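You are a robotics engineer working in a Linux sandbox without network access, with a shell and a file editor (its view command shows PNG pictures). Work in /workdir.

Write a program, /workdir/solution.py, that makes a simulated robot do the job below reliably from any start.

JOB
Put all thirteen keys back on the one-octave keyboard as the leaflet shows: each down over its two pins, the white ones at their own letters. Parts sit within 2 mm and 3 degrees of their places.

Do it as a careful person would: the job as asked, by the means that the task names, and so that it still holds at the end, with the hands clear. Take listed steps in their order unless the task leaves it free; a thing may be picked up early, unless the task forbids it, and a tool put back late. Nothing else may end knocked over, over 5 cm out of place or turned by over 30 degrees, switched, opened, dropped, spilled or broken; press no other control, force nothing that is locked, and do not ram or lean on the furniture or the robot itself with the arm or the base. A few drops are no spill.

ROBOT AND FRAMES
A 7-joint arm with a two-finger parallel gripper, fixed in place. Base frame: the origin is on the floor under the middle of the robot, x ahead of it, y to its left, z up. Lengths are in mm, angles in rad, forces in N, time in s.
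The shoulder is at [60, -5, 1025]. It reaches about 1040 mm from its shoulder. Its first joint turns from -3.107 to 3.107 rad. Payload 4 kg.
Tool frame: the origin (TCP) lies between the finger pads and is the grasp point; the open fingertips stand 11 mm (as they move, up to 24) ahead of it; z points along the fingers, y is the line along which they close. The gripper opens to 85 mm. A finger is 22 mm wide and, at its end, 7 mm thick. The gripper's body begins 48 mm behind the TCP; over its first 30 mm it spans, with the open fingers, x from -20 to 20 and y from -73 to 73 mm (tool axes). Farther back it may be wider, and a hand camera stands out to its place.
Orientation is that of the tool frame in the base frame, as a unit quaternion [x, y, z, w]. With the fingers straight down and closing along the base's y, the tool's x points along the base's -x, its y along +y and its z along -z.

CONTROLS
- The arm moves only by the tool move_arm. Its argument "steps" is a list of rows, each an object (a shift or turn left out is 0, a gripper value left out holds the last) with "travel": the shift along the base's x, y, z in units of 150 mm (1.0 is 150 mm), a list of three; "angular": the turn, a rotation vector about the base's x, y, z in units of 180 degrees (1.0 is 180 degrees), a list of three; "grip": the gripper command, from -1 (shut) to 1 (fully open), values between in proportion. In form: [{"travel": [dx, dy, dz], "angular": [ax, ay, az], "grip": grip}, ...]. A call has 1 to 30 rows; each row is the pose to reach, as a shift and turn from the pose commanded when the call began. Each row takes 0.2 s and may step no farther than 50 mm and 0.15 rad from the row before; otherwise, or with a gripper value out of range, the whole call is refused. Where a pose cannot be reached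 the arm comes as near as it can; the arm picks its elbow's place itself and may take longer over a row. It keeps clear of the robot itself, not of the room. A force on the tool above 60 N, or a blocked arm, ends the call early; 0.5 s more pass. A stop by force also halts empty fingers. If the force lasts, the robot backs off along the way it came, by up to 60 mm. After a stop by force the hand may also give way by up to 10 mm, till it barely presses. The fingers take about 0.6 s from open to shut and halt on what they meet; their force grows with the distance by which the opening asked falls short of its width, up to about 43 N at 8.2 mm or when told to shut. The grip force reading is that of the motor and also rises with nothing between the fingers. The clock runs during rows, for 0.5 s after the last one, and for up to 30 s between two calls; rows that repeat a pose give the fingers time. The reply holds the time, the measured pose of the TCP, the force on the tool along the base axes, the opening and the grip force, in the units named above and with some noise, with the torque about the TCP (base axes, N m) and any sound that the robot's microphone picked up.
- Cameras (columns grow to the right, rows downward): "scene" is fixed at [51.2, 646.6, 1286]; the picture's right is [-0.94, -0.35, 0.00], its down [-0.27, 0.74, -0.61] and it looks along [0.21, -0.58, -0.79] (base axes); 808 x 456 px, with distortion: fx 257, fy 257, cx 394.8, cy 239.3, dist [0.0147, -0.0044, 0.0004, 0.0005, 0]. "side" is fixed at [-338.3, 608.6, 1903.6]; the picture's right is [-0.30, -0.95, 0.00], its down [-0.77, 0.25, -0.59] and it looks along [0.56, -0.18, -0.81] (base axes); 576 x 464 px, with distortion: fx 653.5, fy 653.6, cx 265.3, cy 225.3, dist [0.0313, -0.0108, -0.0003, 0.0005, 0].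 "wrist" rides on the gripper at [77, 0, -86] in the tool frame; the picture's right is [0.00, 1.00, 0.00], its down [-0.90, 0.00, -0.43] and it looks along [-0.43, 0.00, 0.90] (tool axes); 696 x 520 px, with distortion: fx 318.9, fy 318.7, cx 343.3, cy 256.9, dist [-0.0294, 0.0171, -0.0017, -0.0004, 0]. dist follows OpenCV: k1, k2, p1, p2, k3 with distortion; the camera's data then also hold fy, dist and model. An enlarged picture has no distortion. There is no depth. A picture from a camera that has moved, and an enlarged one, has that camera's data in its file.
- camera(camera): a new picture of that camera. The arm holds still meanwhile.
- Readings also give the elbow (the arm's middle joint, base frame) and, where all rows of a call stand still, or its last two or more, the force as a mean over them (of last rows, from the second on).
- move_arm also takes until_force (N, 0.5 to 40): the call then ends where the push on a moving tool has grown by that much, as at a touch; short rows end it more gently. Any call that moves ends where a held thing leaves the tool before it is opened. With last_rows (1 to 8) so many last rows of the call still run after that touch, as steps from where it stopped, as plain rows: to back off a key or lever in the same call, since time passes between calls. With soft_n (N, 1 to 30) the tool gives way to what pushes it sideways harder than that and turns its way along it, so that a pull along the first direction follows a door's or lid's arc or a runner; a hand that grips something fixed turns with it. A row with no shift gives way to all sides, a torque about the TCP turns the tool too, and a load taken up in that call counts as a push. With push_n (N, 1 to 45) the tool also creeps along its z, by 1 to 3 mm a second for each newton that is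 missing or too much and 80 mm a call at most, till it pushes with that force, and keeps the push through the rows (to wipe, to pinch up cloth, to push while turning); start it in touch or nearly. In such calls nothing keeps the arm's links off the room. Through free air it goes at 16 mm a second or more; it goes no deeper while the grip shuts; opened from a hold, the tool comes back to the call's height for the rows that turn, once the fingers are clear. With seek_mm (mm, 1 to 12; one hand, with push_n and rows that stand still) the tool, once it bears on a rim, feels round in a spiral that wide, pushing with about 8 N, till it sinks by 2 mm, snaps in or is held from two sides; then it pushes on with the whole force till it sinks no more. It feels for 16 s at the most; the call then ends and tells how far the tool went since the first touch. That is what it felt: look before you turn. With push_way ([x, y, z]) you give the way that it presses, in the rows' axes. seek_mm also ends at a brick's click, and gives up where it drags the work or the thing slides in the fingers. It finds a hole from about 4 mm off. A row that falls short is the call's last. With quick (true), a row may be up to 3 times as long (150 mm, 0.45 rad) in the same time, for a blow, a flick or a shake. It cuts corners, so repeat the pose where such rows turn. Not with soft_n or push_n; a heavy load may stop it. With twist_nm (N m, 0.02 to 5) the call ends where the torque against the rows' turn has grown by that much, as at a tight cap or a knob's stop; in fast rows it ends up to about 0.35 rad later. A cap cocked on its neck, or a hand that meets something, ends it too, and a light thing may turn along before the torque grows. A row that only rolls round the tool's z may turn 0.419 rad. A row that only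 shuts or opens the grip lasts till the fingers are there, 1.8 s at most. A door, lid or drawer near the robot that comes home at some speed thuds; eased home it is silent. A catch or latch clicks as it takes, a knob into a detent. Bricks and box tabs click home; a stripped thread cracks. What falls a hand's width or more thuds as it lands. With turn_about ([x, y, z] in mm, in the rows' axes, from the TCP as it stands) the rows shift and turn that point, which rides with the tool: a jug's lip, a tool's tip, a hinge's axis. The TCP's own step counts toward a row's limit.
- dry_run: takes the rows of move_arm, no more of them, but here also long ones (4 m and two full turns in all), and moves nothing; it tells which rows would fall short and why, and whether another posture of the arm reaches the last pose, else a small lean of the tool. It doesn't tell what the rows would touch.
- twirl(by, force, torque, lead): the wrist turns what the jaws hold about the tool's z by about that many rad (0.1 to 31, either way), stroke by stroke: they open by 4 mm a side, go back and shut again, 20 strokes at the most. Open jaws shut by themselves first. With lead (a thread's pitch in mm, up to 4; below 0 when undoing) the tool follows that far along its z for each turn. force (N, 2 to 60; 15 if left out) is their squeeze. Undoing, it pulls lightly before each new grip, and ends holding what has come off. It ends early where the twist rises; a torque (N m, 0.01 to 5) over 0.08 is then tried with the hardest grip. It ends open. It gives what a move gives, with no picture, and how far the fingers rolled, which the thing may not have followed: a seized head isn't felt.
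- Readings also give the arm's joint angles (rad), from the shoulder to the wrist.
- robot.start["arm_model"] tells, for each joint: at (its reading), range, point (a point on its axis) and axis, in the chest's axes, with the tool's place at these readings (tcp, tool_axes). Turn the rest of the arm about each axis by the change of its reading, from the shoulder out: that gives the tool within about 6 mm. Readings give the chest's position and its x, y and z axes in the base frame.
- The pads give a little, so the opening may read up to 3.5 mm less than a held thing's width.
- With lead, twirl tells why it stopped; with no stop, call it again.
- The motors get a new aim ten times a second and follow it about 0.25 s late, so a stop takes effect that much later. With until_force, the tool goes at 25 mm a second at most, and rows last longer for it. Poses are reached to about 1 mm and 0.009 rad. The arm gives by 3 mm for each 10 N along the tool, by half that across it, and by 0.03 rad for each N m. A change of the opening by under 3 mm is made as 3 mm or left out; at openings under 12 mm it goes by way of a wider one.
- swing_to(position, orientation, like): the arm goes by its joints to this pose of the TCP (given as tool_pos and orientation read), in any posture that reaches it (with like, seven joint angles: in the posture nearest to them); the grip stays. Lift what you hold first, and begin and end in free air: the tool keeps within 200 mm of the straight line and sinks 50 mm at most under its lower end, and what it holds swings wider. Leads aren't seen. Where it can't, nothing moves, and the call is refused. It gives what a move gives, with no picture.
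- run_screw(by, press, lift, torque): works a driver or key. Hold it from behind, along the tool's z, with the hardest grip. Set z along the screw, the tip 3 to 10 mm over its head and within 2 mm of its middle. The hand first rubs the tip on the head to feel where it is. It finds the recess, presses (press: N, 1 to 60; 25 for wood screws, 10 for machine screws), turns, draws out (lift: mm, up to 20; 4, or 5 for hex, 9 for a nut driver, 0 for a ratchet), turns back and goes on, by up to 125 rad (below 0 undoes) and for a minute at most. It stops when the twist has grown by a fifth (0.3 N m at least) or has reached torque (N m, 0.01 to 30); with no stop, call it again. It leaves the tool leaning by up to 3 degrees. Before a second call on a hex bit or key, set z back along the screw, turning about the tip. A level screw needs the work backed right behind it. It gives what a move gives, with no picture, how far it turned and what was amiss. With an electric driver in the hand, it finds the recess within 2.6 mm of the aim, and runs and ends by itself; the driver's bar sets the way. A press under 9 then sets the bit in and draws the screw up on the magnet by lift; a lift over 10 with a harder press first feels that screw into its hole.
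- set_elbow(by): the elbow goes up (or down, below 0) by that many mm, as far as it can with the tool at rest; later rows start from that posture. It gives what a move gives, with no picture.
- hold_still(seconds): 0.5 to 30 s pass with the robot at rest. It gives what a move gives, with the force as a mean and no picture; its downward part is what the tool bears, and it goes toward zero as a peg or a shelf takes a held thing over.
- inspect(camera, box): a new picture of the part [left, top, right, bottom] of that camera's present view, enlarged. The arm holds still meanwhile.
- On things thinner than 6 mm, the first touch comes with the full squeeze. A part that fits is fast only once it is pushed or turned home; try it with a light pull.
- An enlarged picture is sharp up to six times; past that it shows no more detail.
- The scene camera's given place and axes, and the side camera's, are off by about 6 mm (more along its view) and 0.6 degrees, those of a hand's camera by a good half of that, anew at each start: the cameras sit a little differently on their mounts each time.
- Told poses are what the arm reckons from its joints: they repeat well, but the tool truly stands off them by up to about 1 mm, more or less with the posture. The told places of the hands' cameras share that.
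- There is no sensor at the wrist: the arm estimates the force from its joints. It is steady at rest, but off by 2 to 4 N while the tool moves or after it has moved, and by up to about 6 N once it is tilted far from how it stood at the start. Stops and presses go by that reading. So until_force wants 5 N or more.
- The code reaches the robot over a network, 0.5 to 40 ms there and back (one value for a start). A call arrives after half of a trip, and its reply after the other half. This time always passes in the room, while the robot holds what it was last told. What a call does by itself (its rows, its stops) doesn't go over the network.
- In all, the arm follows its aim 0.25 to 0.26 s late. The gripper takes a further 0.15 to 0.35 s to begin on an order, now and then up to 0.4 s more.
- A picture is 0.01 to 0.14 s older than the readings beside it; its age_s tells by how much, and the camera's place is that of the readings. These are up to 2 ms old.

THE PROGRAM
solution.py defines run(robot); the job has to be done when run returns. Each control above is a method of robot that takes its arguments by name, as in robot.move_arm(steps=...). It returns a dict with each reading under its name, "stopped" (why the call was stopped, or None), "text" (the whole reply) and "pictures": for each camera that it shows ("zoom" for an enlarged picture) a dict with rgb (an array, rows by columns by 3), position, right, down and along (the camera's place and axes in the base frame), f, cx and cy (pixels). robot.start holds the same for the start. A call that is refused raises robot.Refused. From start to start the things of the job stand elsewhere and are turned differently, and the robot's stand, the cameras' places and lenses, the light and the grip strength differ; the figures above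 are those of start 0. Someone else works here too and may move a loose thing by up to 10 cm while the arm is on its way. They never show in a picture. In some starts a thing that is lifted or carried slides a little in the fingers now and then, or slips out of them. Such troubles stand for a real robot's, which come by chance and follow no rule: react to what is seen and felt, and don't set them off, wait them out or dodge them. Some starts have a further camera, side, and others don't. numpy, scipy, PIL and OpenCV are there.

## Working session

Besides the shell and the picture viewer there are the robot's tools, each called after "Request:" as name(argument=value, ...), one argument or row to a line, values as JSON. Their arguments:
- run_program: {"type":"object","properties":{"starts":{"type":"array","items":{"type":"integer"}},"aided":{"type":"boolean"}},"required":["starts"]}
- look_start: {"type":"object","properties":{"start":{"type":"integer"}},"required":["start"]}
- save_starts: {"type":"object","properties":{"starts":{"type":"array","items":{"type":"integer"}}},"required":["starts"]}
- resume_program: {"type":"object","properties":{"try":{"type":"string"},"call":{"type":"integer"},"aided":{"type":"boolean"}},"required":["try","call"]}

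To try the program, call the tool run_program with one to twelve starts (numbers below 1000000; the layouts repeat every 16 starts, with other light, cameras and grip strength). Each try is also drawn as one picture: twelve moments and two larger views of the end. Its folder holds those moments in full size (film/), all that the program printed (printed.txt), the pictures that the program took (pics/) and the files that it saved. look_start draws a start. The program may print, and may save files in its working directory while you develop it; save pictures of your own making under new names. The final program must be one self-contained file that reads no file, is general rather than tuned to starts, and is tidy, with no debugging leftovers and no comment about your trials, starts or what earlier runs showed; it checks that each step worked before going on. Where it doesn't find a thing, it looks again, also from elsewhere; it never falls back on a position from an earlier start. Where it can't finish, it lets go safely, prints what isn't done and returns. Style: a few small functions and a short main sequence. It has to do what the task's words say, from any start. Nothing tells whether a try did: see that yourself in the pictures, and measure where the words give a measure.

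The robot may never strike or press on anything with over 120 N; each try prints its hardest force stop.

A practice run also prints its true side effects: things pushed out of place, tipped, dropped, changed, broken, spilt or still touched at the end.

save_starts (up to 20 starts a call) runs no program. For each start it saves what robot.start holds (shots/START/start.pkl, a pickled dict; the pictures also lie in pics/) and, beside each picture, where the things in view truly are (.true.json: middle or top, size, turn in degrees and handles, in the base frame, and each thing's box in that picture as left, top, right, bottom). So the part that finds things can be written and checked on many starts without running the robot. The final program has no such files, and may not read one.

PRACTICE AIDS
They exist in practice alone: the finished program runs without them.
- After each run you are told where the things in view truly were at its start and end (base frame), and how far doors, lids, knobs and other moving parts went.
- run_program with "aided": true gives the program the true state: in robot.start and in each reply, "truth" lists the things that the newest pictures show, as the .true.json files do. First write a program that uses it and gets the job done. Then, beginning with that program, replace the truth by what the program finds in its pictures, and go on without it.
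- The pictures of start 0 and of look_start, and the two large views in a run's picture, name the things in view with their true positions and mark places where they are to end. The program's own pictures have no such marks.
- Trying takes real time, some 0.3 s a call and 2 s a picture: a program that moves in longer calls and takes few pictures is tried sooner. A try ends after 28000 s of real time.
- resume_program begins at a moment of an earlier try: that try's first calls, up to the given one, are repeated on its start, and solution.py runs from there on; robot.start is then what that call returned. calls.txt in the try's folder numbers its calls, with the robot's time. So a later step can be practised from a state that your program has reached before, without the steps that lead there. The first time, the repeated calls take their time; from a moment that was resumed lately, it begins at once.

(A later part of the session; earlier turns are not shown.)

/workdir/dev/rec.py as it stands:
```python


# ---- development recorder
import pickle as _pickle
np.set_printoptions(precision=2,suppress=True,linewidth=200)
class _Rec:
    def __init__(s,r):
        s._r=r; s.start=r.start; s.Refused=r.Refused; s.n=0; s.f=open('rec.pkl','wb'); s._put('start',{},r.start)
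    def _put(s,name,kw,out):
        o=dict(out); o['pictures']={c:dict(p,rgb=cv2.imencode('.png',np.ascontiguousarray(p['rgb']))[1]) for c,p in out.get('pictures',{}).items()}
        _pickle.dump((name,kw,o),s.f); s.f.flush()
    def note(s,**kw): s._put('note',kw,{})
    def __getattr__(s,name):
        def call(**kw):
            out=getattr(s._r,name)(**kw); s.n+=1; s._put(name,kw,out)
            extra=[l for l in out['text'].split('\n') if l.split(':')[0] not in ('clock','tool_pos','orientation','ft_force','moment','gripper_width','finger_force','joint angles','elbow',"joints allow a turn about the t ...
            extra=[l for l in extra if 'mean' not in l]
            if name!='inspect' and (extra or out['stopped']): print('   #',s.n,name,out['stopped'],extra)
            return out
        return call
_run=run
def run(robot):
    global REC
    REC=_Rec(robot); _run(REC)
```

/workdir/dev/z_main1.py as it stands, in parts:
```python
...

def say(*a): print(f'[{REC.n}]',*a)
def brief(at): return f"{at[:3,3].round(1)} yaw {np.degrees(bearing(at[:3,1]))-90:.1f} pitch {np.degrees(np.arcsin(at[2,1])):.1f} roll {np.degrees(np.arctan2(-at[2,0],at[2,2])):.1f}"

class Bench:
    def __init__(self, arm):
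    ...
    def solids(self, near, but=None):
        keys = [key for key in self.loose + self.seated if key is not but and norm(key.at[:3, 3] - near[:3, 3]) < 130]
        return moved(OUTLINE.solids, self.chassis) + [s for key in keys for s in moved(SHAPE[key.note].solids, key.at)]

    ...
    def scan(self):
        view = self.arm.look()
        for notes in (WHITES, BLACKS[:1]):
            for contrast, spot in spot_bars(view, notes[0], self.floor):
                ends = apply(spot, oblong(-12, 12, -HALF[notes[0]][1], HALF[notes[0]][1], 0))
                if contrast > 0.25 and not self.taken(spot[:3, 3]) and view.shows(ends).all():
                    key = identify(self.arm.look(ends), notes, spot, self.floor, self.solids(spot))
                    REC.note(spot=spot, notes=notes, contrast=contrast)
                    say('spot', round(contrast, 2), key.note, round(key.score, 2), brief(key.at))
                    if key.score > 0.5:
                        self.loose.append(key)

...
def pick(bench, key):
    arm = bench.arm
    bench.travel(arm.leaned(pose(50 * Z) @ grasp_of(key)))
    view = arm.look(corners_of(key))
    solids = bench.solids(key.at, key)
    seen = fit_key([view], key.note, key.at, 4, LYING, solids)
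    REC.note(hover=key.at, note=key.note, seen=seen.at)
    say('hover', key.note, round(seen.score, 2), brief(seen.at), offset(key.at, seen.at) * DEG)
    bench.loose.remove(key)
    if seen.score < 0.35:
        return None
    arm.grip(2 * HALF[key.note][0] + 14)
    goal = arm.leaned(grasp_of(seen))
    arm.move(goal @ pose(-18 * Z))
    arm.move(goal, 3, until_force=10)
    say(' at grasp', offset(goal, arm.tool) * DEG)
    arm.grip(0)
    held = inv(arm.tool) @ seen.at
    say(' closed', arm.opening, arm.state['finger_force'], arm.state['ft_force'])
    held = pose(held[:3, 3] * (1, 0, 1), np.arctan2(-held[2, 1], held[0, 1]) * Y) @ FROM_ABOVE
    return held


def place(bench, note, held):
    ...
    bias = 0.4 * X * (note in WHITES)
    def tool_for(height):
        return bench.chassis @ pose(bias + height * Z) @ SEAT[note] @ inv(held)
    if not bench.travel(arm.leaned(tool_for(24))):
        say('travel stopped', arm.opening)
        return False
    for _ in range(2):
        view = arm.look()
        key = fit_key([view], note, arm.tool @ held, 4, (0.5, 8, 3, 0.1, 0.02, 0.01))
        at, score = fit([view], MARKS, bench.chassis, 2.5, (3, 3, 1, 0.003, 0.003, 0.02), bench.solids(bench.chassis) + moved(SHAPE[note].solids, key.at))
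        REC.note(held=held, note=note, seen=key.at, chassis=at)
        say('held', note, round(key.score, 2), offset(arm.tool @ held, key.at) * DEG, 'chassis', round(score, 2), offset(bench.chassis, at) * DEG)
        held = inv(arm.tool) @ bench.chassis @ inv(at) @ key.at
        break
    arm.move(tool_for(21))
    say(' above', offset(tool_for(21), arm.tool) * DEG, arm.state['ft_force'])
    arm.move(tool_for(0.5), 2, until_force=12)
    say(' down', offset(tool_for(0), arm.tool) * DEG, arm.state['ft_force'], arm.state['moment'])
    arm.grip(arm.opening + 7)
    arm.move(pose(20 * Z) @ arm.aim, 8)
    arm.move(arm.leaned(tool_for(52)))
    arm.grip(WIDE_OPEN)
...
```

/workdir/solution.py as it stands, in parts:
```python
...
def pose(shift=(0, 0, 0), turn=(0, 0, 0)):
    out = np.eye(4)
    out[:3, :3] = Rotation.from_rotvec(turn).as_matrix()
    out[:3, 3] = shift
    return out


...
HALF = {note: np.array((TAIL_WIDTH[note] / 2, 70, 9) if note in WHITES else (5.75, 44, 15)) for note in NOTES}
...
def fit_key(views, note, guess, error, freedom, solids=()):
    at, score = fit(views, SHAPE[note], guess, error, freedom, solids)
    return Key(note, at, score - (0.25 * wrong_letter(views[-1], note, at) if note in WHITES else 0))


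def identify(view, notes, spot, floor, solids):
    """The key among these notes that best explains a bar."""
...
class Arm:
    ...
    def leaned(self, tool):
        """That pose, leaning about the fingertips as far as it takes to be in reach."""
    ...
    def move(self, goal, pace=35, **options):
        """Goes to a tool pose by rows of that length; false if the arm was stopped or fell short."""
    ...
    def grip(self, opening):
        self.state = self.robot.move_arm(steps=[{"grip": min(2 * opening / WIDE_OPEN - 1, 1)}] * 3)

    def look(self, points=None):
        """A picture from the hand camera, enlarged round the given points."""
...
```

```bash
cd /workdir && cut -c1-190 runs/007_start0/printed.txt | grep -v "above\|at grasp" | awk -F'[][]' '$2<245' | grep -v "spot 0.2" | head -150
```

```text
[2] chassis 0.75009793 0.6297695 [530.5 417.8 744.1] yaw -45.3 pitch 0.1 roll 0.1 0.7966363
[4] cal [529.6 417.5 744.4] yaw -45.2 pitch -0.1 roll -0.1 0.8802698
[6] cal [530.5 417.1 744.8] yaw -45.2 pitch -0.4 roll 0.0 0.8975694
[8] cal [530.7 418.  743.8] yaw -45.2 pitch 0.7 roll 0.2 0.8947368
[10] cal [530.7 416.8 744.5] yaw -45.2 pitch 0.2 roll 0.3 0.8976109
[10] tips [1.24 0.26 1.09] 0.82900214
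[10] mount [ 75.08  -0.43 -86.03] [ 0.17  0.23 -0.19] rms 0.3939738016225649 [0.12 0.05 0.01] [529.9 416.8 745.4] yaw -45.0 pitch 0.0 roll -0.0
[13] spot 0.67 high C 0.93 [590.6 238.8 754.2] yaw -45.3 pitch 0.8 roll 0.1
[14] spot 0.6 C 0.96 [624.5 204.9 755.2] yaw -44.9 pitch -0.5 roll -0.1
[15] spot 0.53 A 1.0 [665.6 163.8 755.2] yaw -45.0 pitch -0.4 roll -0.2
[16] spot 0.37 E 0.9 [713.9  84.8 753.9] yaw -32.1 pitch 3.5 roll 12.5
[17] spot 0.67 C# 0.86 [707.7 333.3 759.7] yaw -45.0 pitch 0.2 roll -0.2
[18] spot 0.54 C# 0.28 [679.5 -67.3 761.8] yaw -174.2 pitch -0.4 roll 3.9
[19] spot 0.5 C# 0.16 [602.2 203.  761.2] yaw -18.7 pitch -0.3 roll 3.5
[20] spot 0.38 C# 0.12 [587.1 298.6 758.3] yaw -214.9 pitch -0.5 roll -6.5
[21] spot 0.36 C# 0.12 [618.9 178.8 760.3] yaw -32.5 pitch -0.0 roll 4.0
[22] spot 0.33 C# 0.13 [570.2 260.6 758.6] yaw -194.6 pitch 0.5 roll -2.5
[23] spot 0.32 C# 0.11 [629.7 235.4 759.7] yaw -61.4 pitch -0.8 roll -3.0
[24] spot 0.32 C# 0.12 [681.6 -97.1 761. ] yaw -203.0 pitch 0.6 roll -2.8
[28] spot 0.37 C# 0.16 [596.6 205.3 761.5] yaw -17.3 pitch 0.7 roll 0.2
[29] spot 0.32 C# 0.18 [816.9 560.3 762. ] yaw -22.8 pitch 0.6 roll 9.1
[30] spot 0.32 C# 0.17 [562.2 249.7 761.1] yaw -6.8 pitch -0.9 roll -1.4
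[34] spot 0.55 G 0.84 [351.  477.5 753.5] yaw -45.0 pitch -0.3 roll -0.3
[35] spot 0.54 B 0.8 [282.5 547.4 754.9] yaw -44.9 pitch 0.2 roll -0.2
[36] spot 0.53 D 0.89 [315.4 513.8 754.1] yaw -44.9 pitch -0.1 roll -0.0
[37] spot 0.52 C# 0.89 [457.1 583.2 760. ] yaw -44.9 pitch -0.0 roll 0.3
[38] spot 0.42 C# 0.17 [278.7 508.1 759.5] yaw -71.6 pitch -0.1 roll -1.1
[39] spot 0.34 C# 0.69 [414.5 625.8 760.2] yaw -44.9 pitch -0.1 roll 0.5
[40] spot 0.34 C# 0.14 [335.5 472.7 758.8] yaw -33.0 pitch 0.9 roll -0.5
[41] spot 0.33 C# 0.28 [655.  634.6 759.6] yaw -104.7 pitch -0.9 roll 2.5
[48] spot 0.43 F 0.91 [193.4 660.9 751.4] yaw 47.5 pitch -2.8 roll 0.5
[49] spot 0.5 C# 0.17 [285.5 525.8 761.3] yaw -76.5 pitch 0.0 roll 3.5
[50] spot 0.44 C# 0.1 [328.1 470.1 759.9] yaw -237.9 pitch -0.7 roll 1.4
[51] spot 0.38 C# 0.38 [412.2 466.  760.2] yaw -43.7 pitch 2.1 roll -8.8
[52] spot 0.35 C# 0.19 [480.4 536.9 761. ] yaw -46.9 pitch -0.5 roll -5.2
[53] spot 0.33 C# 0.17 [315.3 533.4 759.5] yaw -222.0 pitch -0.2 roll 1.6
[57] hover C 0.93 [624.6 205.3 755.3] yaw -45.1 pitch 0.2 roll 0.6 [-0.16  0.39  0.08  0.73  0.75 -0.15]
[61]  closed 13.7 43.2 [0.7, -1.7, 1.9]
[65] held C 0.9 [ 0.06  0.06  0.03  0.04 -0.19  0.08] chassis 0.91 [ 0.11  0.31  0.34 -0.04 -0.08  0.07]
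[67]  down [ 0.07 -0.16 -0.66 -0.06  0.19  0.11] [-0.6, -1.2, 0.9] [0.15, -0.19, 0.13]
[72] placed C 0.84 [-0.02  0.21  0.01  0.02  0.28  0.03] chassis 0.89 [ 0.31  0.51  0.79 -0.04 -0.11  0.04]
[75] hover D 0.91 [315.6 514.4 755. ] yaw -44.9 pitch 0.3 roll -0.6 [-0.23  0.63  0.92  0.42 -0.56 -0.01]
[79]  closed 13.7 42.8 [0.3, -0.7, 2.0]
[83] held D 0.94 [0.04 0.2  0.27 0.14 0.17 0.03] chassis 0.9 [-0.06  0.3   0.64 -0.02 -0.04  0.03]
[85]  down [-0.16  0.27 -0.72 -0.32 -0.01  0.01] [0.1, -1.0, 2.8] [0.23, -0.05, 0.12]
[90] placed D 0.87 [ 0.3  -0.3  -0.28 -0.21  0.21  0.02] chassis 0.9 [ 0.2   0.17  0.6  -0.09 -0.07  0.07]
[93] hover E 0.91 [713.9  85.3 753.6] yaw -32.3 pitch 3.1 roll 13.8 [-0.21  0.41 -0.41 -0.24  1.31 -0.3 ]
[97]  closed 13.7 43.0 [0.1, -0.3, 1.7]
[101] held E 0.92 [ 0.09  0.59  0.65  0.15 -0.04 -0.02] chassis 0.91 [ 0.    0.4   0.34 -0.03 -0.05 -0.05]
[103]  down [ 0.55 -0.24 -0.82 -0.06  0.19  0.24] [-0.4, -1.1, 1.7] [0.34, -0.24, 0.25]
[108] placed E 0.83 [ 0.3   0.2  -0.12 -0.3  -0.1  -0.05] chassis 0.86 [ 0.12  0.18  0.38 -0.05 -0.06  0.05]
[111] hover F 0.92 [193.7 661.8 752.4] yaw 47.6 pitch -2.6 roll -0.5 [ 0.85  0.36  1.    0.12 -1.06  0.07]
[115]  closed 12.4 43.0 [-0.3, -0.9, 0.8]
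[119] held F 0.84 [ 0.08  0.04 -0.19 -0.05  0.24  0.04] chassis 0.9 [ 0.08  0.08  0.44 -0.03 -0.05 -0.11]
   # 121 move_arm stopped in row 12: the force on the tool changed by as much as was asked; the commanded pose now lies on the row's line, as far along as the tool got ["stopped in row 12: t
[121]  down [ 0.26 -0.17 -6.56 -0.01  0.05  0.23] [0.5, -1.1, 3.4] [0.12, -0.01, 0.04]
[126] placed F 0.79 [ 0.11 -0.17 -0.54 -0.46  0.74 -0.18] chassis 0.9 [ 0.1   0.2   0.61 -0.08 -0.05 -0.09]
[129] hover G 0.87 [350.9 478.8 755. ] yaw -45.0 pitch 0.2 roll -0.6 [-0.94  0.78  1.53  0.51 -0.33  0.02]
[133]  closed 12.4 42.9 [0.1, 0.0, -0.1]
[137] held G 0.9 [ 0.04  0.36 -1.07  1.96  0.09  0.01] chassis 0.89 [ 0.17  0.22  0.19  0.   -0.11 -0.03]
[139]  down [ 0.34 -0.18 -0.63 -0.1  -0.05 -0.17] [-0.4, -0.9, 1.3] [0.07, 0.03, 0.03]
[144] placed G 0.79 [ 0.23  0.28 -0.25 -0.15  0.29  0.23] chassis 0.86 [ 0.05  0.17  0.44 -0.04 -0.06 -0.04]
[147] hover A 0.94 [665.8 164.2 754.8] yaw -44.9 pitch 0.3 roll 0.7 [-0.12  0.41 -0.43  0.73  0.96  0.1 ]
[151]  closed 12.4 42.7 [1.0, -0.8, 2.5]
[155] held A 0.97 [ 0.07 -0.19  0.24 -0.12 -0.42 -0.  ] chassis 0.89 [ 0.18  0.15  0.38 -0.02 -0.08 -0.01]
[157]  down [-0.07 -0.46 -0.5   0.04  0.16  0.  ] [-0.3, -0.5, 2.2] [0.28, 0.0, 0.03]
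[162] placed A 0.88 [ 0.24 -0.06  0.13 -0.36  0.08  0.1 ] chassis 0.85 [ 0.1   0.02  0.18  0.06 -0.02 -0.01]
[165] hover B 0.88 [282.2 547.4 754.9] yaw -44.9 pitch 0.1 roll -0.5 [-0.16 -0.19  0.04 -0.08 -0.3  -0.04]
[169]  closed 0.0 34.7 [-1.5, -0.3, 1.9]
[173] held B 0.08 [ 0.12 -0.35  1.07 -0.36  0.1   0.09] chassis 0.86 [ 0.05  0.1   0.26 -0.   -0.01  0.03]
[175]  down [ 0.03 -0.45 -0.06  0.12  0.06 -0.05] [-0.1, -1.0, -0.1] [0.29, -0.02, 0.24]
[180] placed B -0.02 [-0.57  1.52  0.45 -0.35  0.57 -0.27] chassis 0.87 [-0.15  0.33  0.22  0.01 -0.01 -0.02]
[183] hover high C 0.95 [591.  238.6 754.9] yaw -45.1 pitch 0.0 roll -0.1 [ 0.42  0.07  0.65 -0.74 -0.19  0.26]
[187]  closed 22.3 42.4 [-1.1, -1.7, 1.9]
[191] held high C 0.93 [-0.    0.04 -0.05 -0.08  0.26 -0.15] chassis 0.88 [0.04 0.04 0.   0.06 0.01 0.03]
[193]  down [-0.3  -0.13 -0.92 -0.02 -0.24  0.19] [0.4, -1.1, 1.6] [0.27, -0.17, -0.08]
[198] placed high C 0.93 [ 0.25 -0.02  0.96  0.09 -0.02 -0.04] chassis 0.87 [ 0.21  0.16 -0.38  0.1  -0.05 -0.08]
[201] hover C# 0.57 [456.4 583.2 760.1] yaw -44.6 pitch 0.0 roll 0.3 [-0.48 -0.48  0.13  0.06 -0.04  0.31]
[205]  closed 10.8 42.6 [-0.2, -0.8, 2.3]
[209] held C# 0.62 [ 0.19  0.89  0.83  0.78 -0.14  0.05] chassis 0.85 [ 0.29  0.31  0.49  0.07 -0.13  0.06]
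[211]  down [-0.02 -0.08 -0.8  -0.16  0.16 -0.13] [0.4, -0.4, 1.5] [-0.01, 0.01, 0.17]
[216] placed C# 0.49 [-0.67  0.95  1.69  2.12 -0.56  0.21] chassis 0.86 [ 0.3   0.29  0.54  0.08 -0.15 -0.03]
[219] hover C# 0.71 [707.9 332.3 760.5] yaw -44.6 pitch 0.6 roll -0.4 [ 0.84 -0.59  0.76  0.4  -0.17  0.46]
[223]  closed 10.8 43.1 [-0.5, -1.1, 1.2]
[227] held D# 0.64 [ 0.2   0.36  0.25 -0.11 -0.37  0.03] chassis 0.89 [ 0.04  0.32  0.47  0.05 -0.06 -0.02]
[229]  down [-0.04  0.36 -0.89  0.05 -0.13 -0.19] [0.7, -1.4, 1.5] [0.36, 0.08, 0.19]
[234] placed D# 0.69 [0.29 0.35 0.93 1.71 1.46 0.58] chassis 0.9 [-0.03  0.17  0.26  0.03 -0.03 -0.01]
[237] hover C# 0.86 [752.9 286.1 758.7] yaw -44.9 pitch -3.5 roll 0.8 [ 0.64 -0.31 -1.05 -2.45 -0.49  0.39]
[241]  closed 11.2 42.4 [0.3, -0.9, 0.3]
```

View /workdir/runs/007_start0/film.png

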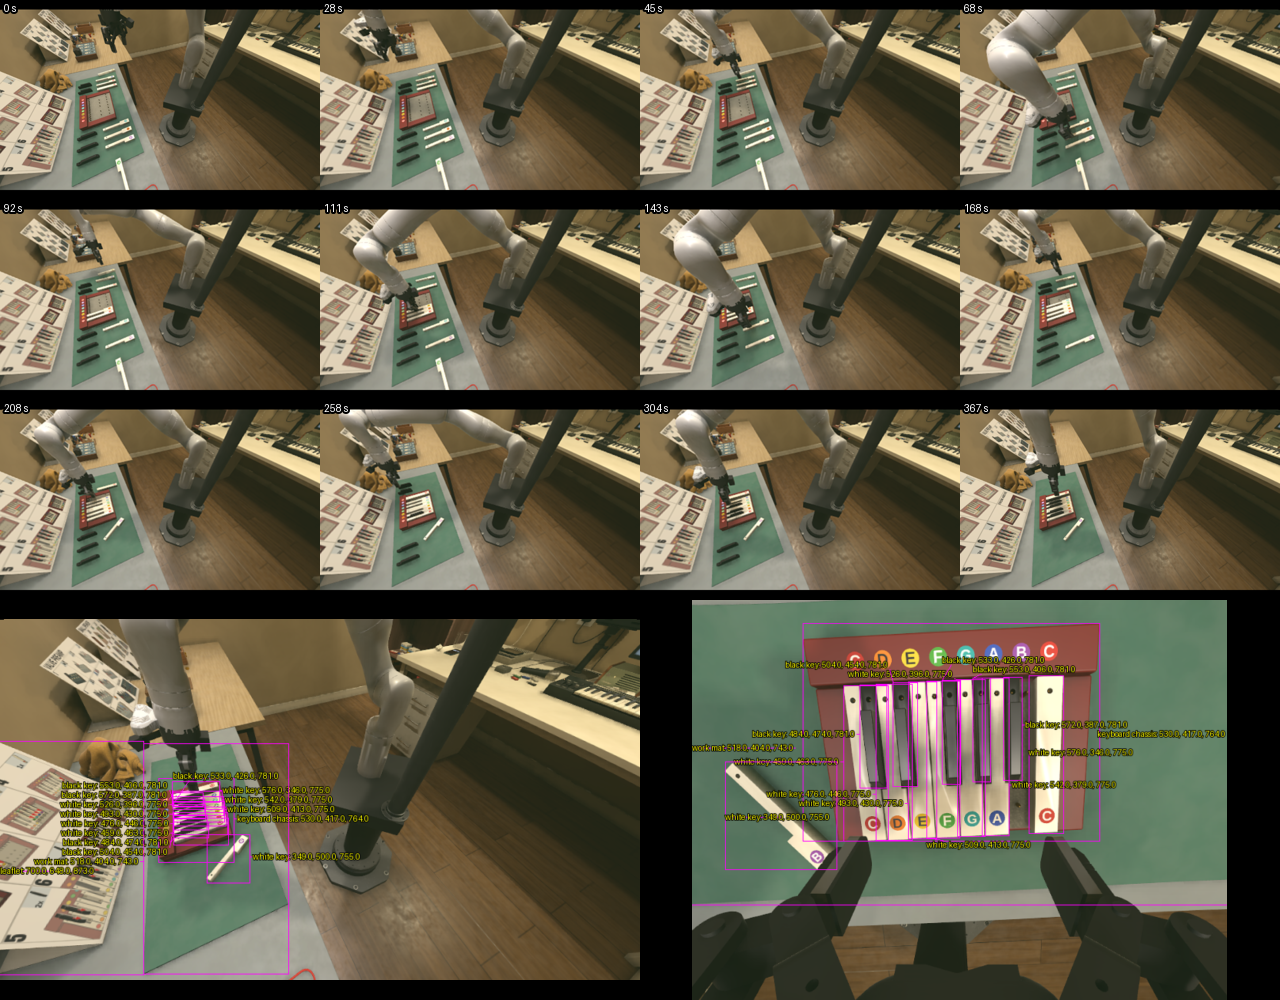

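```bash
cd /workdir && python3 - <<'E'
p='dev/z_main1.py'; s=open(p).read()
s=s.replace("def say(*a): print(f'[{REC.n}]',*a)\n","")
s=s.replace("    held = pose(held[:3, 3] * (1, 0, 1)","    if abs(arm.opening - 2 * HALF[key.note][0]) > 3:\n        arm.grip(25); arm.move(arm.leaned(pose(45 * Z) @ arm.aim)); return None\n    held = pose(held[:3, 3] * (1, 0, 1)")
s=s.replace("        held = inv(arm.tool) @ bench.chassis @ inv(at) @ key.at\n","        if arm.opening < 5: return False\n        held = inv(arm.tool) @ bench.chassis @ inv(at) @ key.at\n")
s=s.replace("key = fit_key([view], note, arm.tool @ held, 4,","key = fit_key([view], note, arm.tool @ held, 8,")
s=s.replace("                    key = identify(self.arm.look(ends)","                    rough = identify(view, [notes[len(notes) > 1], notes[-1]][:len(notes)], spot, self.floor, self.solids(spot))\n                    if rough.score < 0.22: continue\n                    key = identify(self.arm.look(ends)")
s=s.replace("say('spot', round(contrast, 2),","say('spot', round(contrast, 2), round(rough.score, 2),").replace("contrast > 0.25 and","contrast > 0.15 and")
open(p,'w').write(s)
p='dev/rec.py'; s=open(p).read()
s=s.replace("print('   #',s.n,name,out['stopped'],extra)","say('   #',name,extra or out['stopped'])")
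s=s.replace("_run=run\n","def say(*a):\n    with open('log.txt','a') as f: print(f'[{REC.n}]',*a,file=f)\n_run=run\n")
open(p,'w').write(s)
E
cat src/[a-c]_*.py dev/z_main1.py dev/rec.py > solution.py && python3 -c "import solution"; du -sh runs/007_start0
```

```text
96M	runs/007_start0
```

Request:
run_program(
  starts=[1,2,3,4,8,11],
  aided=true,
)

```text
start 1: the program ran to its end; ended at 390 s after 315 calls; force stops 0; side effects: none; picture: runs/008_start1/film.png
truly, at the start (base frame, mm): keyboard chassis middle [475.0, 470.0, 764.0], turned 56.0 degrees; white key middle [557.0, 273.0, 755.0], turned -45.0 degrees; white key middle [245.0, 585.0, 755.0], turned -45.0 degrees; white key middle [631.0, 199.0, 755.0], turned -45.0 degrees; white key middle [171.0, 659.0, 755.0], turned -45.0 degrees; white key middle [281.0, 549.0, 755.0], turned -45.0 degrees; white key middle [594.0, 236.0, 755.0], turned -45.0 degrees; white key middle [208.0, 622.0, 755.0], turned -45.0 degrees; white key middle [520.0, 310.0, 755.0], turned -45.0 degrees; black key middle [301.0, 740.0, 761.0], turned -45.0 degrees; black key middle [344.0, 697.0, 761.0], turned -45.0 degrees; black key middle [386.0, 655.0, 761.0], turned -45.0 degrees; black key middle [637.0, 404.0, 761.0], turned -45.0 degrees; black key middle [683.0, 358.0, 761.0], turned -45.0 degrees; work mat middle [447.0, 475.0, 743.0], turned -45.0 degrees
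truly, at the end (base frame, mm): keyboard chassis middle [475.0, 471.0, 764.0], turned 56.0 degrees; white key middle [443.0, 392.0, 775.0], turned 56.0 degrees; white key middle [456.0, 412.0, 775.0], turned 56.0 degrees; white key middle [471.0, 431.0, 775.0], turned 56.0 degrees; white key middle [483.0, 451.0, 775.0], turned 56.0 degrees; white key middle [497.0, 470.0, 775.0], turned 56.0 degrees; white key middle [510.0, 489.0, 775.0], turned 56.0 degrees; white key middle [523.0, 509.0, 775.0], turned 56.0 degrees; white key middle [536.0, 529.0, 775.0], turned 56.0 degrees; black key middle [497.0, 517.0, 781.0], turned 56.0 degrees; black key middle [443.0, 438.0, 781.0], turned 56.0 degrees; black key middle [466.0, 473.0, 781.0], turned 56.0 degrees; black key middle [427.0, 415.0, 781.0], turned 56.0 degrees; black key middle [482.0, 495.0, 781.0], turned 56.0 degrees; work mat middle [447.0, 475.0, 743.0], turned -45.0 degrees; leaflet middle [628.0, 713.0, 873.0], turned -46.0 degrees

start 2: the program ran to its end; ended at 334 s after 301 calls; force stops 0; side effects: none; picture: runs/008_start2/film.png
truly, at the start (base frame, mm): keyboard chassis middle [495.0, 453.0, 764.0], turned -45.0 degrees; white key middle [593.0, 238.0, 755.0], turned -45.0 degrees; white key middle [280.0, 550.0, 755.0], turned -45.0 degrees; white key middle [666.0, 164.0, 755.0], turned -45.0 degrees; white key middle [181.0, 718.0, 752.0], turned 23.0 degrees; white key middle [317.0, 513.0, 755.0], turned -45.0 degrees; white key middle [629.0, 201.0, 755.0], turned -45.0 degrees; white key middle [243.0, 587.0, 755.0], turned -45.0 degrees; white key middle [556.0, 274.0, 755.0], turned -45.0 degrees; black key middle [337.0, 704.0, 761.0], turned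 -45.0 degrees; black key middle [379.0, 662.0, 761.0], turned -45.0 degrees; black key middle [421.0, 619.0, 761.0], turned -45.0 degrees; black key middle [672.0, 368.0, 761.0], turned -45.0 degrees; black key middle [718.0, 322.0, 761.0], turned -45.0 degrees; work mat middle [482.0, 440.0, 743.0], turned -45.0 degrees
truly, at the end (base frame, mm): keyboard chassis middle [495.0, 453.0, 764.0], turned -45.0 degrees; white key middle [424.0, 498.0, 775.0], turned -45.0 degrees; white key middle [441.0, 481.0, 775.0], turned -45.0 degrees; white key middle [457.0, 465.0, 775.0], turned -45.0 degrees; white key middle [181.0, 718.0, 752.0], turned 23.0 degrees; white key middle [490.0, 432.0, 775.0], turned -45.0 degrees; white key middle [507.0, 415.0, 775.0], turned -45.0 degrees; white key middle [524.0, 399.0, 775.0], turned -45.0 degrees; white key middle [541.0, 382.0, 775.0], turned -45.0 degrees; black key middle [537.0, 423.0, 781.0], turned -45.0 degrees; black key middle [498.0, 460.0, 781.0], turned -45.0 degrees; black key middle [473.0, 480.0, 790.0], turned 86.0 degrees; black key middle [450.0, 510.0, 781.0], turned -45.0 degrees; black key middle [517.0, 441.0, 781.0], turned -45.0 degrees; work mat middle [482.0, 440.0, 743.0], turned -45.0 degrees; leaflet middle [656.0, 669.0, 873.0], turned -49.0 degrees

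start 3: the program ran to its end; ended at 354 s after 291 calls; force stops 0; side effects: none; picture: runs/008_start3/film.png
truly, at the start (base frame, mm): keyboard chassis middle [404.0, 386.0, 764.0], turned -46.0 degrees; white key middle [499.0, 170.0, 755.0], turned -46.0 degrees; white key middle [190.0, 486.0, 755.0], turned -46.0 degrees; white key middle [572.0, 95.0, 755.0], turned -46.0 degrees; white key middle [118.0, 708.0, 749.0], turned 107.0 degrees; white key middle [227.0, 448.0, 755.0], turned -46.0 degrees; white key middle [536.0, 132.0, 755.0], turned -46.0 degrees; white key middle [154.0, 523.0, 755.0], turned -46.0 degrees; white key middle [463.0, 207.0, 755.0], turned -46.0 degrees; black key middle [249.0, 639.0, 761.0], turned -46.0 degrees; black key middle [290.0, 596.0, 761.0], turned -46.0 degrees; black key middle [332.0, 553.0, 761.0], turned -46.0 degrees; black key middle [581.0, 299.0, 761.0], turned -46.0 degrees; black key middle [626.0, 253.0, 761.0], turned -46.0 degrees; work mat middle [391.0, 373.0, 743.0], turned -46.0 degrees
truly, at the end (base frame, mm): keyboard chassis middle [404.0, 386.0, 764.0], turned -46.0 degrees; white key middle [333.0, 432.0, 775.0], turned -46.0 degrees; white key middle [350.0, 415.0, 775.0], turned -45.0 degrees; white key middle [367.0, 398.0, 775.0], turned -46.0 degrees; white key middle [383.0, 381.0, 775.0], turned -46.0 degrees; white key middle [400.0, 365.0, 775.0], turned -45.0 degrees; white key middle [416.0, 348.0, 775.0], turned -46.0 degrees; white key middle [432.0, 331.0, 775.0], turned -46.0 degrees; white key middle [449.0, 314.0, 775.0], turned -46.0 degrees; black key middle [445.0, 355.0, 781.0], turned -46.0 degrees; black key middle [407.0, 393.0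, 781.0], turned -46.0 degrees; black key middle [378.0, 423.0, 781.0], turned -46.0 degrees; black key middle [359.0, 443.0, 781.0], turned -46.0 degrees; black key middle [426.0, 374.0, 781.0], turned -46.0 degrees; work mat middle [391.0, 373.0, 743.0], turned -46.0 degrees; leaflet middle [616.0, 607.0, 873.0], turned -48.0 degrees

start 4: the program ran to its end; ended at 394 s after 287 calls; force stops 0; side effects: none; picture: runs/008_start4/film.png
truly, at the start (base frame, mm): keyboard chassis middle [387.0, 298.0, 764.0], turned -158.0 degrees; white key middle [511.0, 101.0, 755.0], turned -44.0 degrees; white key middle [192.0, 407.0, 755.0], turned -44.0 degrees; white key middle [594.0, -15.0, 755.0], turned -11.0 degrees; white key middle [106.0, 500.0, 755.0], turned -66.0 degrees; white key middle [230.0, 371.0, 755.0], turned -44.0 degrees; white key middle [549.0, 65.0, 755.0], turned -44.0 degrees; white key middle [155.0, 443.0, 755.0], turned -44.0 degrees; white key middle [474.0, 137.0, 755.0], turned -44.0 degrees; black key middle [245.0, 562.0, 761.0], turned -44.0 degrees; black key middle [289.0, 521.0, 761.0], turned -44.0 degrees; black key middle [332.0, 479.0, 761.0], turned -44.0 degrees; black key middle [589.0, 234.0, 761.0], turned -44.0 degrees; black key middle [635.0, 189.0, 761.0], turned -44.0 degrees
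truly, at the end (base frame, mm): keyboard chassis middle [387.0, 298.0, 764.0], turned -158.0 degrees; white key middle [457.0, 345.0, 775.0], turned -159.0 degrees; white key middle [435.0, 336.0, 775.0], turned -158.0 degrees; white key middle [413.0, 327.0, 775.0], turned -158.0 degrees; white key middle [391.0, 319.0, 775.0], turned -159.0 degrees; white key middle [370.0, 310.0, 775.0], turned -158.0 degrees; white key middle [348.0, 301.0, 775.0], turned -158.0 degrees; white key middle [326.0, 293.0, 775.0], turned -159.0 degrees; white key middle [304.0, 284.0, 775.0], turned -158.0 degrees; black key middle [368.0, 282.0, 781.0], turned -158.0 degrees; black key middle [393.0, 291.0, 781.0], turned -159.0 degrees; black key middle [431.0, 307.0, 781.0], turned -159.0 degrees; black key middle [457.0, 317.0, 781.0], turned -159.0 degrees; black key middle [343.0, 272.0, 781.0], turned -159.0 degrees; work mat middle [397.0, 301.0, 743.0], turned -44.0 degrees; leaflet middle [588.0, 549.0, 873.0], turned -45.0 degrees

start 8: the program ran to its end; ended at 356 s after 285 calls; force stops 0; side effects: none; picture: runs/008_start8/film.png
truly, at the start (base frame, mm): keyboard chassis middle [458.0, 341.0, 764.0], turned -45.0 degrees; white key middle [556.0, 126.0, 755.0], turned -45.0 degrees; white key middle [243.0, 438.0, 755.0], turned -45.0 degrees; white key middle [630.0, 52.0, 755.0], turned -45.0 degrees; white key middle [139.0, 540.0, 754.0], turned -159.0 degrees; white key middle [280.0, 401.0, 755.0], turned -45.0 degrees; white key middle [593.0, 89.0, 755.0], turned -45.0 degrees; white key middle [207.0, 475.0, 755.0], turned -45.0 degrees; white key middle [519.0, 162.0, 755.0], turned -45.0 degrees; black key middle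 [259.0, 622.0, 761.0], turned 30.0 degrees; black key middle [342.0, 550.0, 761.0], turned -45.0 degrees; black key middle [385.0, 507.0, 761.0], turned -45.0 degrees; black key middle [603.0, 269.0, 761.0], turned -36.0 degrees; black key middle [666.0, 208.0, 761.0], turned 79.0 degrees; work mat middle [446.0, 328.0, 743.0], turned -45.0 degrees
truly, at the end (base frame, mm): keyboard chassis middle [458.0, 341.0, 764.0], turned -45.0 degrees; white key middle [387.0, 386.0, 775.0], turned -45.0 degrees; white key middle [404.0, 370.0, 775.0], turned -45.0 degrees; white key middle [421.0, 353.0, 775.0], turned -45.0 degrees; white key middle [437.0, 337.0, 775.0], turned -45.0 degrees; white key middle [454.0, 320.0, 775.0], turned -45.0 degrees; white key middle [470.0, 303.0, 775.0], turned -45.0 degrees; white key middle [487.0, 287.0, 775.0], turned -45.0 degrees; white key middle [504.0, 270.0, 775.0], turned -45.0 degrees; black key middle [413.0, 398.0, 781.0], turned -45.0 degrees; black key middle [500.0, 311.0, 781.0], turned -45.0 degrees; black key middle [461.0, 349.0, 781.0], turned -45.0 degrees; black key middle [481.0, 330.0, 781.0], turned -45.0 degrees; black key middle [432.0, 378.0, 781.0], turned -45.0 degrees; work mat middle [446.0, 328.0, 743.0], turned -45.0 degrees; leaflet middle [656.0, 553.0, 873.0], turned -52.0 degrees

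start 11: the program ran to its end; ended at 360 s after 285 calls; force stops 0; side effects: none; picture: runs/008_start11/film.png
truly, at the start (base frame, mm): keyboard chassis middle [390.0, 350.0, 764.0], turned 20.0 degrees; white key middle [522.0, 167.0, 755.0], turned -45.0 degrees; white key middle [209.0, 479.0, 755.0], turned -45.0 degrees; white key middle [595.0, 20.0, 754.0], turned -128.0 degrees; white key middle [136.0, 553.0, 755.0], turned -45.0 degrees; white key middle [246.0, 443.0, 755.0], turned -45.0 degrees; white key middle [559.0, 130.0, 755.0], turned -45.0 degrees; white key middle [173.0, 516.0, 755.0], turned -45.0 degrees; white key middle [485.0, 204.0, 755.0], turned -45.0 degrees; black key middle [234.0, 647.0, 761.0], turned -21.0 degrees; black key middle [308.0, 591.0, 761.0], turned -45.0 degrees; black key middle [351.0, 549.0, 761.0], turned -45.0 degrees; black key middle [602.0, 298.0, 761.0], turned -45.0 degrees; black key middle [648.0, 252.0, 761.0], turned -45.0 degrees; work mat middle [412.0, 369.0, 743.0], turned -45.0 degrees
truly, at the end (base frame, mm): keyboard chassis middle [390.0, 350.0, 764.0], turned 21.0 degrees; white key middle [320.0, 304.0, 775.0], turned 21.0 degrees; white key middle [342.0, 312.0, 775.0], turned 21.0 degrees; white key middle [364.0, 321.0, 775.0], turned 20.0 degrees; white key middle [386.0, 329.0, 775.0], turned 20.0 degrees; white key middle [408.0, 337.0, 775.0], turned 21.0 degrees; white key middle [430.0, 345.0, 775.0], turned 21.0 degrees; white key middle [452.0, 354.0, 775.0], turned 21.0 degrees; white key middle [474.0, 362.0, 775.0], turned 21.0 degrees; black key middle [385.0, 356.0, 781.0], turned 20.0 degrees; black key middle [410.0, 366.0, 781.0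], turned 20.0 degrees; black key middle [319.0, 332.0, 781.0], turned 21.0 degrees; black key middle [346.0, 342.0, 781.0], turned 21.0 degrees; black key middle [435.0, 375.0, 781.0], turned 21.0 degrees; work mat middle [412.0, 369.0, 743.0], turned -45.0 degrees; leaflet middle [603.0, 604.0, 873.0], turned -37.0 degrees
```

```bash
cd /workdir; for d in runs/008_*; do echo == $d; grep -h "#  *move\|missing\|stopped\|closed [0-9]\.\|mount" $d/log.txt | cut -c1-170; done
```

```text
== runs/008_start1
[10] mount [ 76.82   1.32 -89.85] [ 0.26  0.12 -0.51] rms 0.19159652169988034 [-0.03  0.12  0.01] [474.7 470.  745.9] yaw 56.0 pitch 0.0 roll -0.0
[228]    # move_arm ["stopped in row 8: the force on the tool changed by as much as was asked; the commanded pose now lies on the row's line, as far along as the tool got
[269] missing A#
== runs/008_start11
[10] mount [ 74.58   0.24 -84.35] [ 0.17  0.12 -0.5 ] rms 0.3509978850498286 [ 0.01  0.08 -0.02] [390.7 349.9 746.1] yaw 21.0 pitch 0.0 roll -0.0
[116]    # move_arm ["stopped in row 12: the force on the tool changed by as much as was asked; the commanded pose now lies on the row's line, as far along as the tool go
[188]    # move_arm ["stopped in row 12: the force on the tool changed by as much as was asked; the commanded pose now lies on the row's line, as far along as the tool go
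== runs/008_start2
[10] mount [ 76.29   0.06 -86.42] [-0.52 -0.34  0.26] rms 0.2131240472743331 [-0.09  0.05  0.01] [495.6 452.7 746.1] yaw -45.4 pitch 0.0 roll -0.0
[110] missing F
[204]    # move_arm ["stopped in row 12: the force on the tool changed by as much as was asked; the commanded pose now lies on the row's line, as far along as the tool go
[240]    # move_arm ["stopped in row 6: the force on the tool changed by as much as was asked; the commanded pose now lies on the row's line, as far along as the tool got
== runs/008_start3
[10] mount [ 77.46  -1.08 -87.86] [-0.03  0.12  0.08] rms 0.3896567740268266 [0.11 0.09 0.01] [404.1 386.1 746.3] yaw -45.9 pitch 0.0 roll -0.0
[194]    # move_arm ["stopped in row 12: the force on the tool changed by as much as was asked; the commanded pose now lies on the row's line, as far along as the tool go
== runs/008_start4
[10] mount [ 74.12  -0.42 -81.59] [ 0.1   0.02 -0.1 ] rms 0.2177697514405693 [0.02 0.03 0.03] [387.1 297.6 746.4] yaw -158.4 pitch 0.0 roll -0.0
[118]    # move_arm ["stopped in row 12: the force on the tool changed by as much as was asked; the commanded pose now lies on the row's line, as far along as the tool go
[190]    # move_arm ["stopped in row 12: the force on the tool changed by as much as was asked; the commanded pose now lies on the row's line, as far along as the tool go
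[280]    # move_arm ["stopped in row 12: the force on the tool changed by as much as was asked; the commanded pose now lies on the row's line, as far along as the tool go
== runs/008_start8
[10] mount [ 76.5   -1.43 -88.22] [-0.2  -0.05 -0.15] rms 0.6297241476486098 [0.18 0.14 0.03] [458.  341.  745.4] yaw -44.8 pitch 0.0 roll -0.0
[188]    # move_arm ["stopped in row 12: the force on the tool changed by as much as was asked; the commanded pose now lies on the row's line, as far along as the tool go
```

```bash
cd /workdir && awk -F'[][]' '$2>=215 && $2<=236' runs/008_start1/log.txt | cut -c1-170; echo; awk -F'[][]' '($2>=228 && $2<=246) || ($2>10&&$2<50)|| ($2>=110&&$2<135)' runs/008_start2/log.txt | cut -c1-170; echo; grep -h "held" runs/008_*/log.txt | python3 -c "
import sys,re
for l in sys.stdin:
    v=[float(x) for x in re.findall(r'\[([^\]]*)\]',l)[1].split()]
    if max(map(abs,v))>1.5: print(l.strip()[:70])
"; grep -h "placed.*#" runs/008_*/log.txt | cut -c1-65
```

```text
[215] placed C# 0.74 [-0.21  0.17 -0.54  0.   -1.74 -0.72] chassis 0.89 [ 0.27  0.31  0.41  0.06 -0.04  0.01]
[218] hover C# 0.82 [343.  695.9 758.8] yaw -44.8 pitch -3.0 roll -1.0 [-0.54 -1.36 -1.32 -1.39  0.87 -0.26]
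[221]  at grasp [-0.32 -0.54 -0.14  0.04  0.13 -0.09]
[222]  closed 11.2 30.3 [-3.5, -1.3, 0.9]
[226] held D# 0.51 [-0.23  0.1   0.82  1.91 -0.34 -0.36] chassis 0.91 [ 0.36  0.44  0.41  0.08 -0.04 -0.01]
[227]  above [ 0.01  0.11 -0.9  -0.1   0.04  0.22] [-2.1, -0.9, 0.0]
[228]    # move_arm ["stopped in row 8: the force on the tool changed by as much as was asked; the commanded pose now lies on the row's line, as far along as the tool got
[228]  down [  2.35   0.67 -15.72  -0.24  -0.4    0.32] [-1.5, -2.4, 0.8] [0.31, -0.46, 0.04]
[233] placed D# 0.69 [-0.83 -0.28  0.83 -0.23 -0.78 -0.45] chassis 0.93 [ 0.17  0.2   0.7   0.02 -0.06  0.03]
[236] hover C# 0.84 [385.9 653.6 760.2] yaw -44.9 pitch -0.4 roll -0.8 [ 0.15 -1.16  0.15  0.16 -1.05  0.08]

[13] spot 0.65 0.65 C 0.96 [590.4 240.4 755. ] yaw -45.3 pitch 0.1 roll -0.0
[14] spot 0.63 0.88 high C 0.96 [556.9 274.2 754.8] yaw -45.4 pitch 0.2 roll 0.2
[15] spot 0.63 0.53 E 0.94 [669.9 159.9 754.8] yaw -45.3 pitch 0.0 roll 0.5
[16] spot 0.42 0.62 A 0.94 [631.2 199.1 754.9] yaw -45.3 pitch 0.0 roll 1.5
[17] spot 0.61 0.91 C# 0.91 [674.3 367.7 760.7] yaw -45.3 pitch 0.0 roll -0.2
[18] spot 0.49 0.3 C# 0.13 [568.  264.8 760.1] yaw -216.2 pitch 0.4 roll -1.1
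[19] spot 0.38 0.4 C# 0.46 [547.8 333.5 761.6] yaw -45.3 pitch 0.4 roll 5.2
[20] spot 0.38 0.32 C# 0.2 [600.1 208.3 762.9] yaw -6.6 pitch 0.1 roll -2.8
[21] spot 0.36 0.29 C# 0.19 [641.2 -40.7 760.3] yaw -179.0 pitch 0.3 roll -4.5
[22] spot 0.35 0.26 C# 0.14 [569.5 349.2 759.7] yaw -214.2 pitch -0.2 roll -8.2
[23] spot 0.35 0.3 C# 0.2 [636.2 172.5 760.5] yaw -196.6 pitch 0.4 roll 3.7
[24] spot 0.27 0.31 C# 0.2 [604.7 167.3 760.7] yaw -220.9 pitch -0.3 roll -4.0
[25] spot 0.25 0.27 C# 0.13 [535.9 234.8 760. ] yaw -56.5 pitch 0.7 roll 0.4
[28] spot 0.49 0.34 C# 0.18 [560.  237.1 760.9] yaw -193.9 pitch -1.6 roll -0.2
[29] spot 0.41 0.3 C# 0.24 [651.3 159.3 761.2] yaw -237.7 pitch -1.2 roll 6.1
[30] spot 0.38 0.31 C# 0.21 [572.1 276.7 761.7] yaw -225.4 pitch -0.1 roll -0.4
[31] spot 0.36 0.32 C# 0.17 [592.  209.6 761.6] yaw -13.3 pitch -0.9 roll -3.1
[32] spot 0.28 0.33 C# 0.17 [657.4 197.5 760.2] yaw -17.2 pitch -0.9 roll -2.6
[33] spot 0.28 0.34 C# 0.18 [596.1 301.1 761.5] yaw -45.2 pitch -0.8 roll 2.3
[36] spot 0.63 0.59 G 0.88 [315.5 513.7 753.7] yaw -45.5 pitch -0.3 roll -0.1
[37] spot 0.61 0.43 B 0.84 [247.2 583.8 754.9] yaw -45.3 pitch 0.1 roll -0.1
[38] spot 0.57 0.81 D 0.93 [280.1 550.2 754.6] yaw -45.3 pitch -0.0 roll 0.2
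[39] spot 0.53 0.82 C# 0.91 [422.3 618.7 760.6] yaw -45.5 pitch -0.4 roll 0.3
[40] spot 0.49 0.35 C# 0.18 [252.8 556.  763.4] yaw -72.9 pitch -0.2 roll 0.9
[41] spot 0.42 0.32 C# 0.17 [287.5 515.2 762.9] yaw -193.9 pitch -0.5 roll -0.1
[42] spot 0.38 0.9 C# 0.83 [379.9 661.7 761.5] yaw -45.2 pitch 0.7 roll 0.6
[43] spot 0.36 0.42 C# 0.31 [601.5 647.6 763.7] yaw -105.4 pitch 0.0 roll -2.1
[44] spot 0.32 0.29 C# 0.18 [351.1 505.  762.3] yaw -74.9 pitch 0.2 roll 1.4
[45] spot 0.32 0.3 C# 0.22 [274.7 580.9 759.3] yaw -196.0 pitch -1.1 roll 2.0
[46] spot 0.31 0.37 C# 0.2 [194.6 718.5 763. ] yaw 22.1 pitch 0.1 roll 7.2
[47] spot 0.31 0.24 C# 0.19 [639.1 733.3 760.2] yaw 61.3 pitch -0.4 roll -3.5
[48] spot 0.3 0.87 C# 0.68 [337.6 704.4 759.9] yaw -45.5 pitch -0.8 roll 0.1
[110] placed E 0.95 [ 0.23 -0.04  0.12  0.26 -0.11 -0.14] chassis 0.91 [ 0.08 -0.29 -0.13 -0.02 -0.08 -0.03]
[110] missing F
[113] spot 0.39 0.44 C# 0.45 [547.9 333.1 761.6] yaw -45.4 pitch 0.1 roll 5.5
[114] spot 0.36 0.27 C# 0.14 [573.7 350.4 759.4] yaw -36.0 pitch 0.5 roll 2.4
[115] spot 0.36 0.3 C# 0.2 [640.6 -41.9 759.5] yaw -179.1 pitch 0.7 roll -4.8
[116] spot 0.25 0.29 C# 0.13 [645.7 -67.4 760.3] yaw -43.2 pitch -1.9 roll -1.8
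[117] spot 0.21 0.29 C# 0.31 [532.5 317.4 762.2] yaw -226.0 pitch -1.0 roll -5.3
[120] spot 0.33 0.26 C# 0.15 [549.8 302.6 762.2] yaw -204.0 pitch -0.4 roll 0.4
[121] spot 0.27 0.4 C# 0.27 [686.6 562.9 762. ] yaw 32.4 pitch 0.2 roll -1.5
[122] spot 0.26 0.85 C# 0.75 [718.3 321.8 760. ] yaw -45.7 pitch 0.3 roll 1.0
[123] spot 0.23 0.57 C# 0.43 [525.5 554.9 761.4] yaw 44.8 pitch -0.3 roll 5.7
[124] spot 0.23 0.54 C# 0.5 [616.5 459.7 761.4] yaw -135.5 pitch -0.2 roll 5.4
[125] spot 0.22 0.39 C# 0.26 [698.5 545.6 759.3] yaw 42.0 pitch -2.3 roll 3.5
[128] spot 0.35 0.43 C# 0.27 [593.  650.8 763.7] yaw -90.4 pitch -0.3 roll -1.0
[129] spot 0.32 0.25 C# 0.16 [627.8 737.7 758.6] yaw 49.5 pitch -0.4 roll 1.3
[130] spot 0.31 0.37 C# 0.28 [198.3 721.5 764. ] yaw -159.3 pitch -0.3 roll 8.2
[131] spot 0.27 0.34 C# 0.14 [348.1 501.6 759.1] yaw -77.0 pitch -0.2 roll -0.2
[134] spot 0.37 0.4 C# 0.31 [445.9 569.8 761.1] yaw -45.0 pitch 0.4 roll -8.4
[230] hover C# 0.65 [422.1 619.  761.3] yaw -45.1 pitch 0.7 roll 0.1 [-0.32 -0.01  0.66  1.13 -0.19  0.39]
[233]  at grasp [-0.32  0.46  0.34  0.02  0.11 -0.1 ]
[234]  closed 10.8 31.6 [-1.3, -0.2, 2.3]
[238] held D# 0.6 [ 0.18  5.35  4.47  1.94  0.31 -0.23] chassis 0.91 [ 0.15 -0.56 -0.02  0.04 -0.11 -0.02]
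[239]  above [ 2.59  0.18 -4.98 -0.01  1.13  0.24] [0.4, 2.0, 5.3]
[240]    # move_arm ["stopped in row 6: the force on the tool changed by as much as was asked; the commanded pose now lies on the row's line, as far along as the tool got
[240]  down [  0.23   0.33 -24.75   0.06   0.04   0.23] [-1.4, 1.7, 2.8] [-0.13, -0.09, 0.04]
[245] placed D# 0.39 [ 0.5   1.45  3.64 -0.63  0.4  -0.08] chassis 0.89 [ 0.41 -0.38 -0.07  0.03 -0.07 -0.1 ]

[118] held F 0.83 [ 0.18  0.28 -0.97  1.81  0.43  0.22] chassis 0.92 [
[172] held B 0.83 [ 0.16  0.12 -1.24  2.55  0.54  0.38] chassis 0.89 [
[226] held D# 0.51 [-0.23  0.1   0.82  1.91 -0.34 -0.36] chassis 0.91 
[262] held G# 0.47 [-0.15  0.12 -3.67 -0.09  1.13  0.36] chassis 0.95 
[204] held C# 0.5 [-0.29  0.03  0.68  0.24  1.81  0.59] chassis 0.81 [
[238] held D# 0.6 [ 0.18  5.35  4.47  1.94  0.31 -0.23] chassis 0.91 [
[246] held F# 0.68 [ 0.2   1.06  1.58  1.29 -0.04 -0.15] chassis 0.92 
[282] held A# 0.72 [ 0.04  1.67  3.67  3.34  0.39 -0.07] chassis 1.0 [
[116] held F 0.93 [-0.13  0.24 -0.96  2.24  0.5   0.11] chassis 0.94 [
[260] held G# 0.61 [-0.    1.14  2.    1.82  0.41  0.05] chassis 1.0 [
[278] held A# 0.37 [-0.17  4.44  2.36  4.87 -0.33  0.15] chassis 1.0 [
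[78] held D 0.72 [ 0.08  0.99 -0.5   2.11 -0.28  0.06] chassis 0.91 [ 
[215] placed C# 0.74 [-0.21  0.17 -0.54  0.   -1.74 -0.72] chassi
[233] placed D# 0.69 [-0.83 -0.28  0.83 -0.23 -0.78 -0.45] chassi
[251] placed F# 0.79 [-0.41  0.27 -0.4  -0.03 -0.93 -0.53] chassi
[269] placed G# 0.68 [-0.19  0.1  -0.13  0.31 -1.78 -0.65] chassi
[313] placed A# 0.52 [-0.01  0.35  2.94 -0.17 -0.45  0.25] chassi
[211] placed C# 0.71 [-0.43 -0.17 -0.26 -0.32 -0.23 -0.58] chassi
[229] placed D# 0.68 [-0.33  1.13  1.62  1.42 -0.45 -0.23] chassi
[247] placed F# 0.75 [-0.37  0.25  0.14  0.2  -0.4  -0.39] chassi
[265] placed G# 0.57 [-0.39  0.99  1.52  1.63 -0.71 -0.43] chassi
[283] placed A# 0.71 [-0.17  0.21  0.44  0.45 -0.95 -0.43] chassi
[227] placed C# 0.7 [-0.07  0.51  0.45  0.47 -1.18 -0.64] chassis
[245] placed D# 0.39 [ 0.5   1.45  3.64 -0.63  0.4  -0.08] chassi
[263] placed F# 0.81 [ 0.56 -0.5  -0.69 -2.02  0.85  0.39] chassi
[281] placed G# 0.69 [0.46 0.46 1.38 1.42 1.26 0.2 ] chassis 0.93
[299] placed A# 0.73 [-0.24  0.06  1.04 -0.8  -1.23 -0.29] chassi
[217] placed C# 0.49 [ 0.81  0.48  1.25  1.78 -0.52  0.15] chassi
[235] placed D# 0.62 [ 0.35 -0.06 -0.18  0.52  0.86 -0.01] chassi
[253] placed F# 0.52 [0.77 0.85 2.02 2.76 0.1  0.22] chassis 0.89
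[271] placed G# 0.64 [0.25 0.25 0.47 0.82 1.7  0.16] chassis 0.93
[289] placed A# 0.52 [ 0.85  0.26  0.44  1.05 -0.25 -0.43] chassi
[213] placed C# 0.4 [-0.54  0.52  2.07  1.59 -0.05 -0.42] chassis
[231] placed D# 0.6 [-0.14 -0.11  0.46  0.32 -1.1  -0.82] chassis
[249] placed F# 0.7 [-0.12 -0.03 -0.66 -0.52 -1.72 -1.04] chassis
[267] placed G# 0.84 [ 0.09 -0.65 -0.25 -0.44  1.74  0.79] chassi
[285] placed A# 0.49 [ 0.22  0.48  1.68  1.57 -0.86 -0.32] chassi
[211] placed C# 0.46 [ 0.51  1.    1.63  1.87 -0.24 -0.02] chassi
[229] placed D# 0.58 [-0.27  0.09  0.47  0.57 -1.74 -0.93] chassi
[247] placed F# 0.5 [-1.29 -0.1   0.3   1.05  0.77 -0.19] chassis
[265] placed G# 0.49 [-0.72  0.13  0.29  0.6  -0.71 -0.46] chassi
[283] placed A# 0.6 [0.34 0.34 0.7  0.83 1.08 0.61] chassis 1.0 [
```

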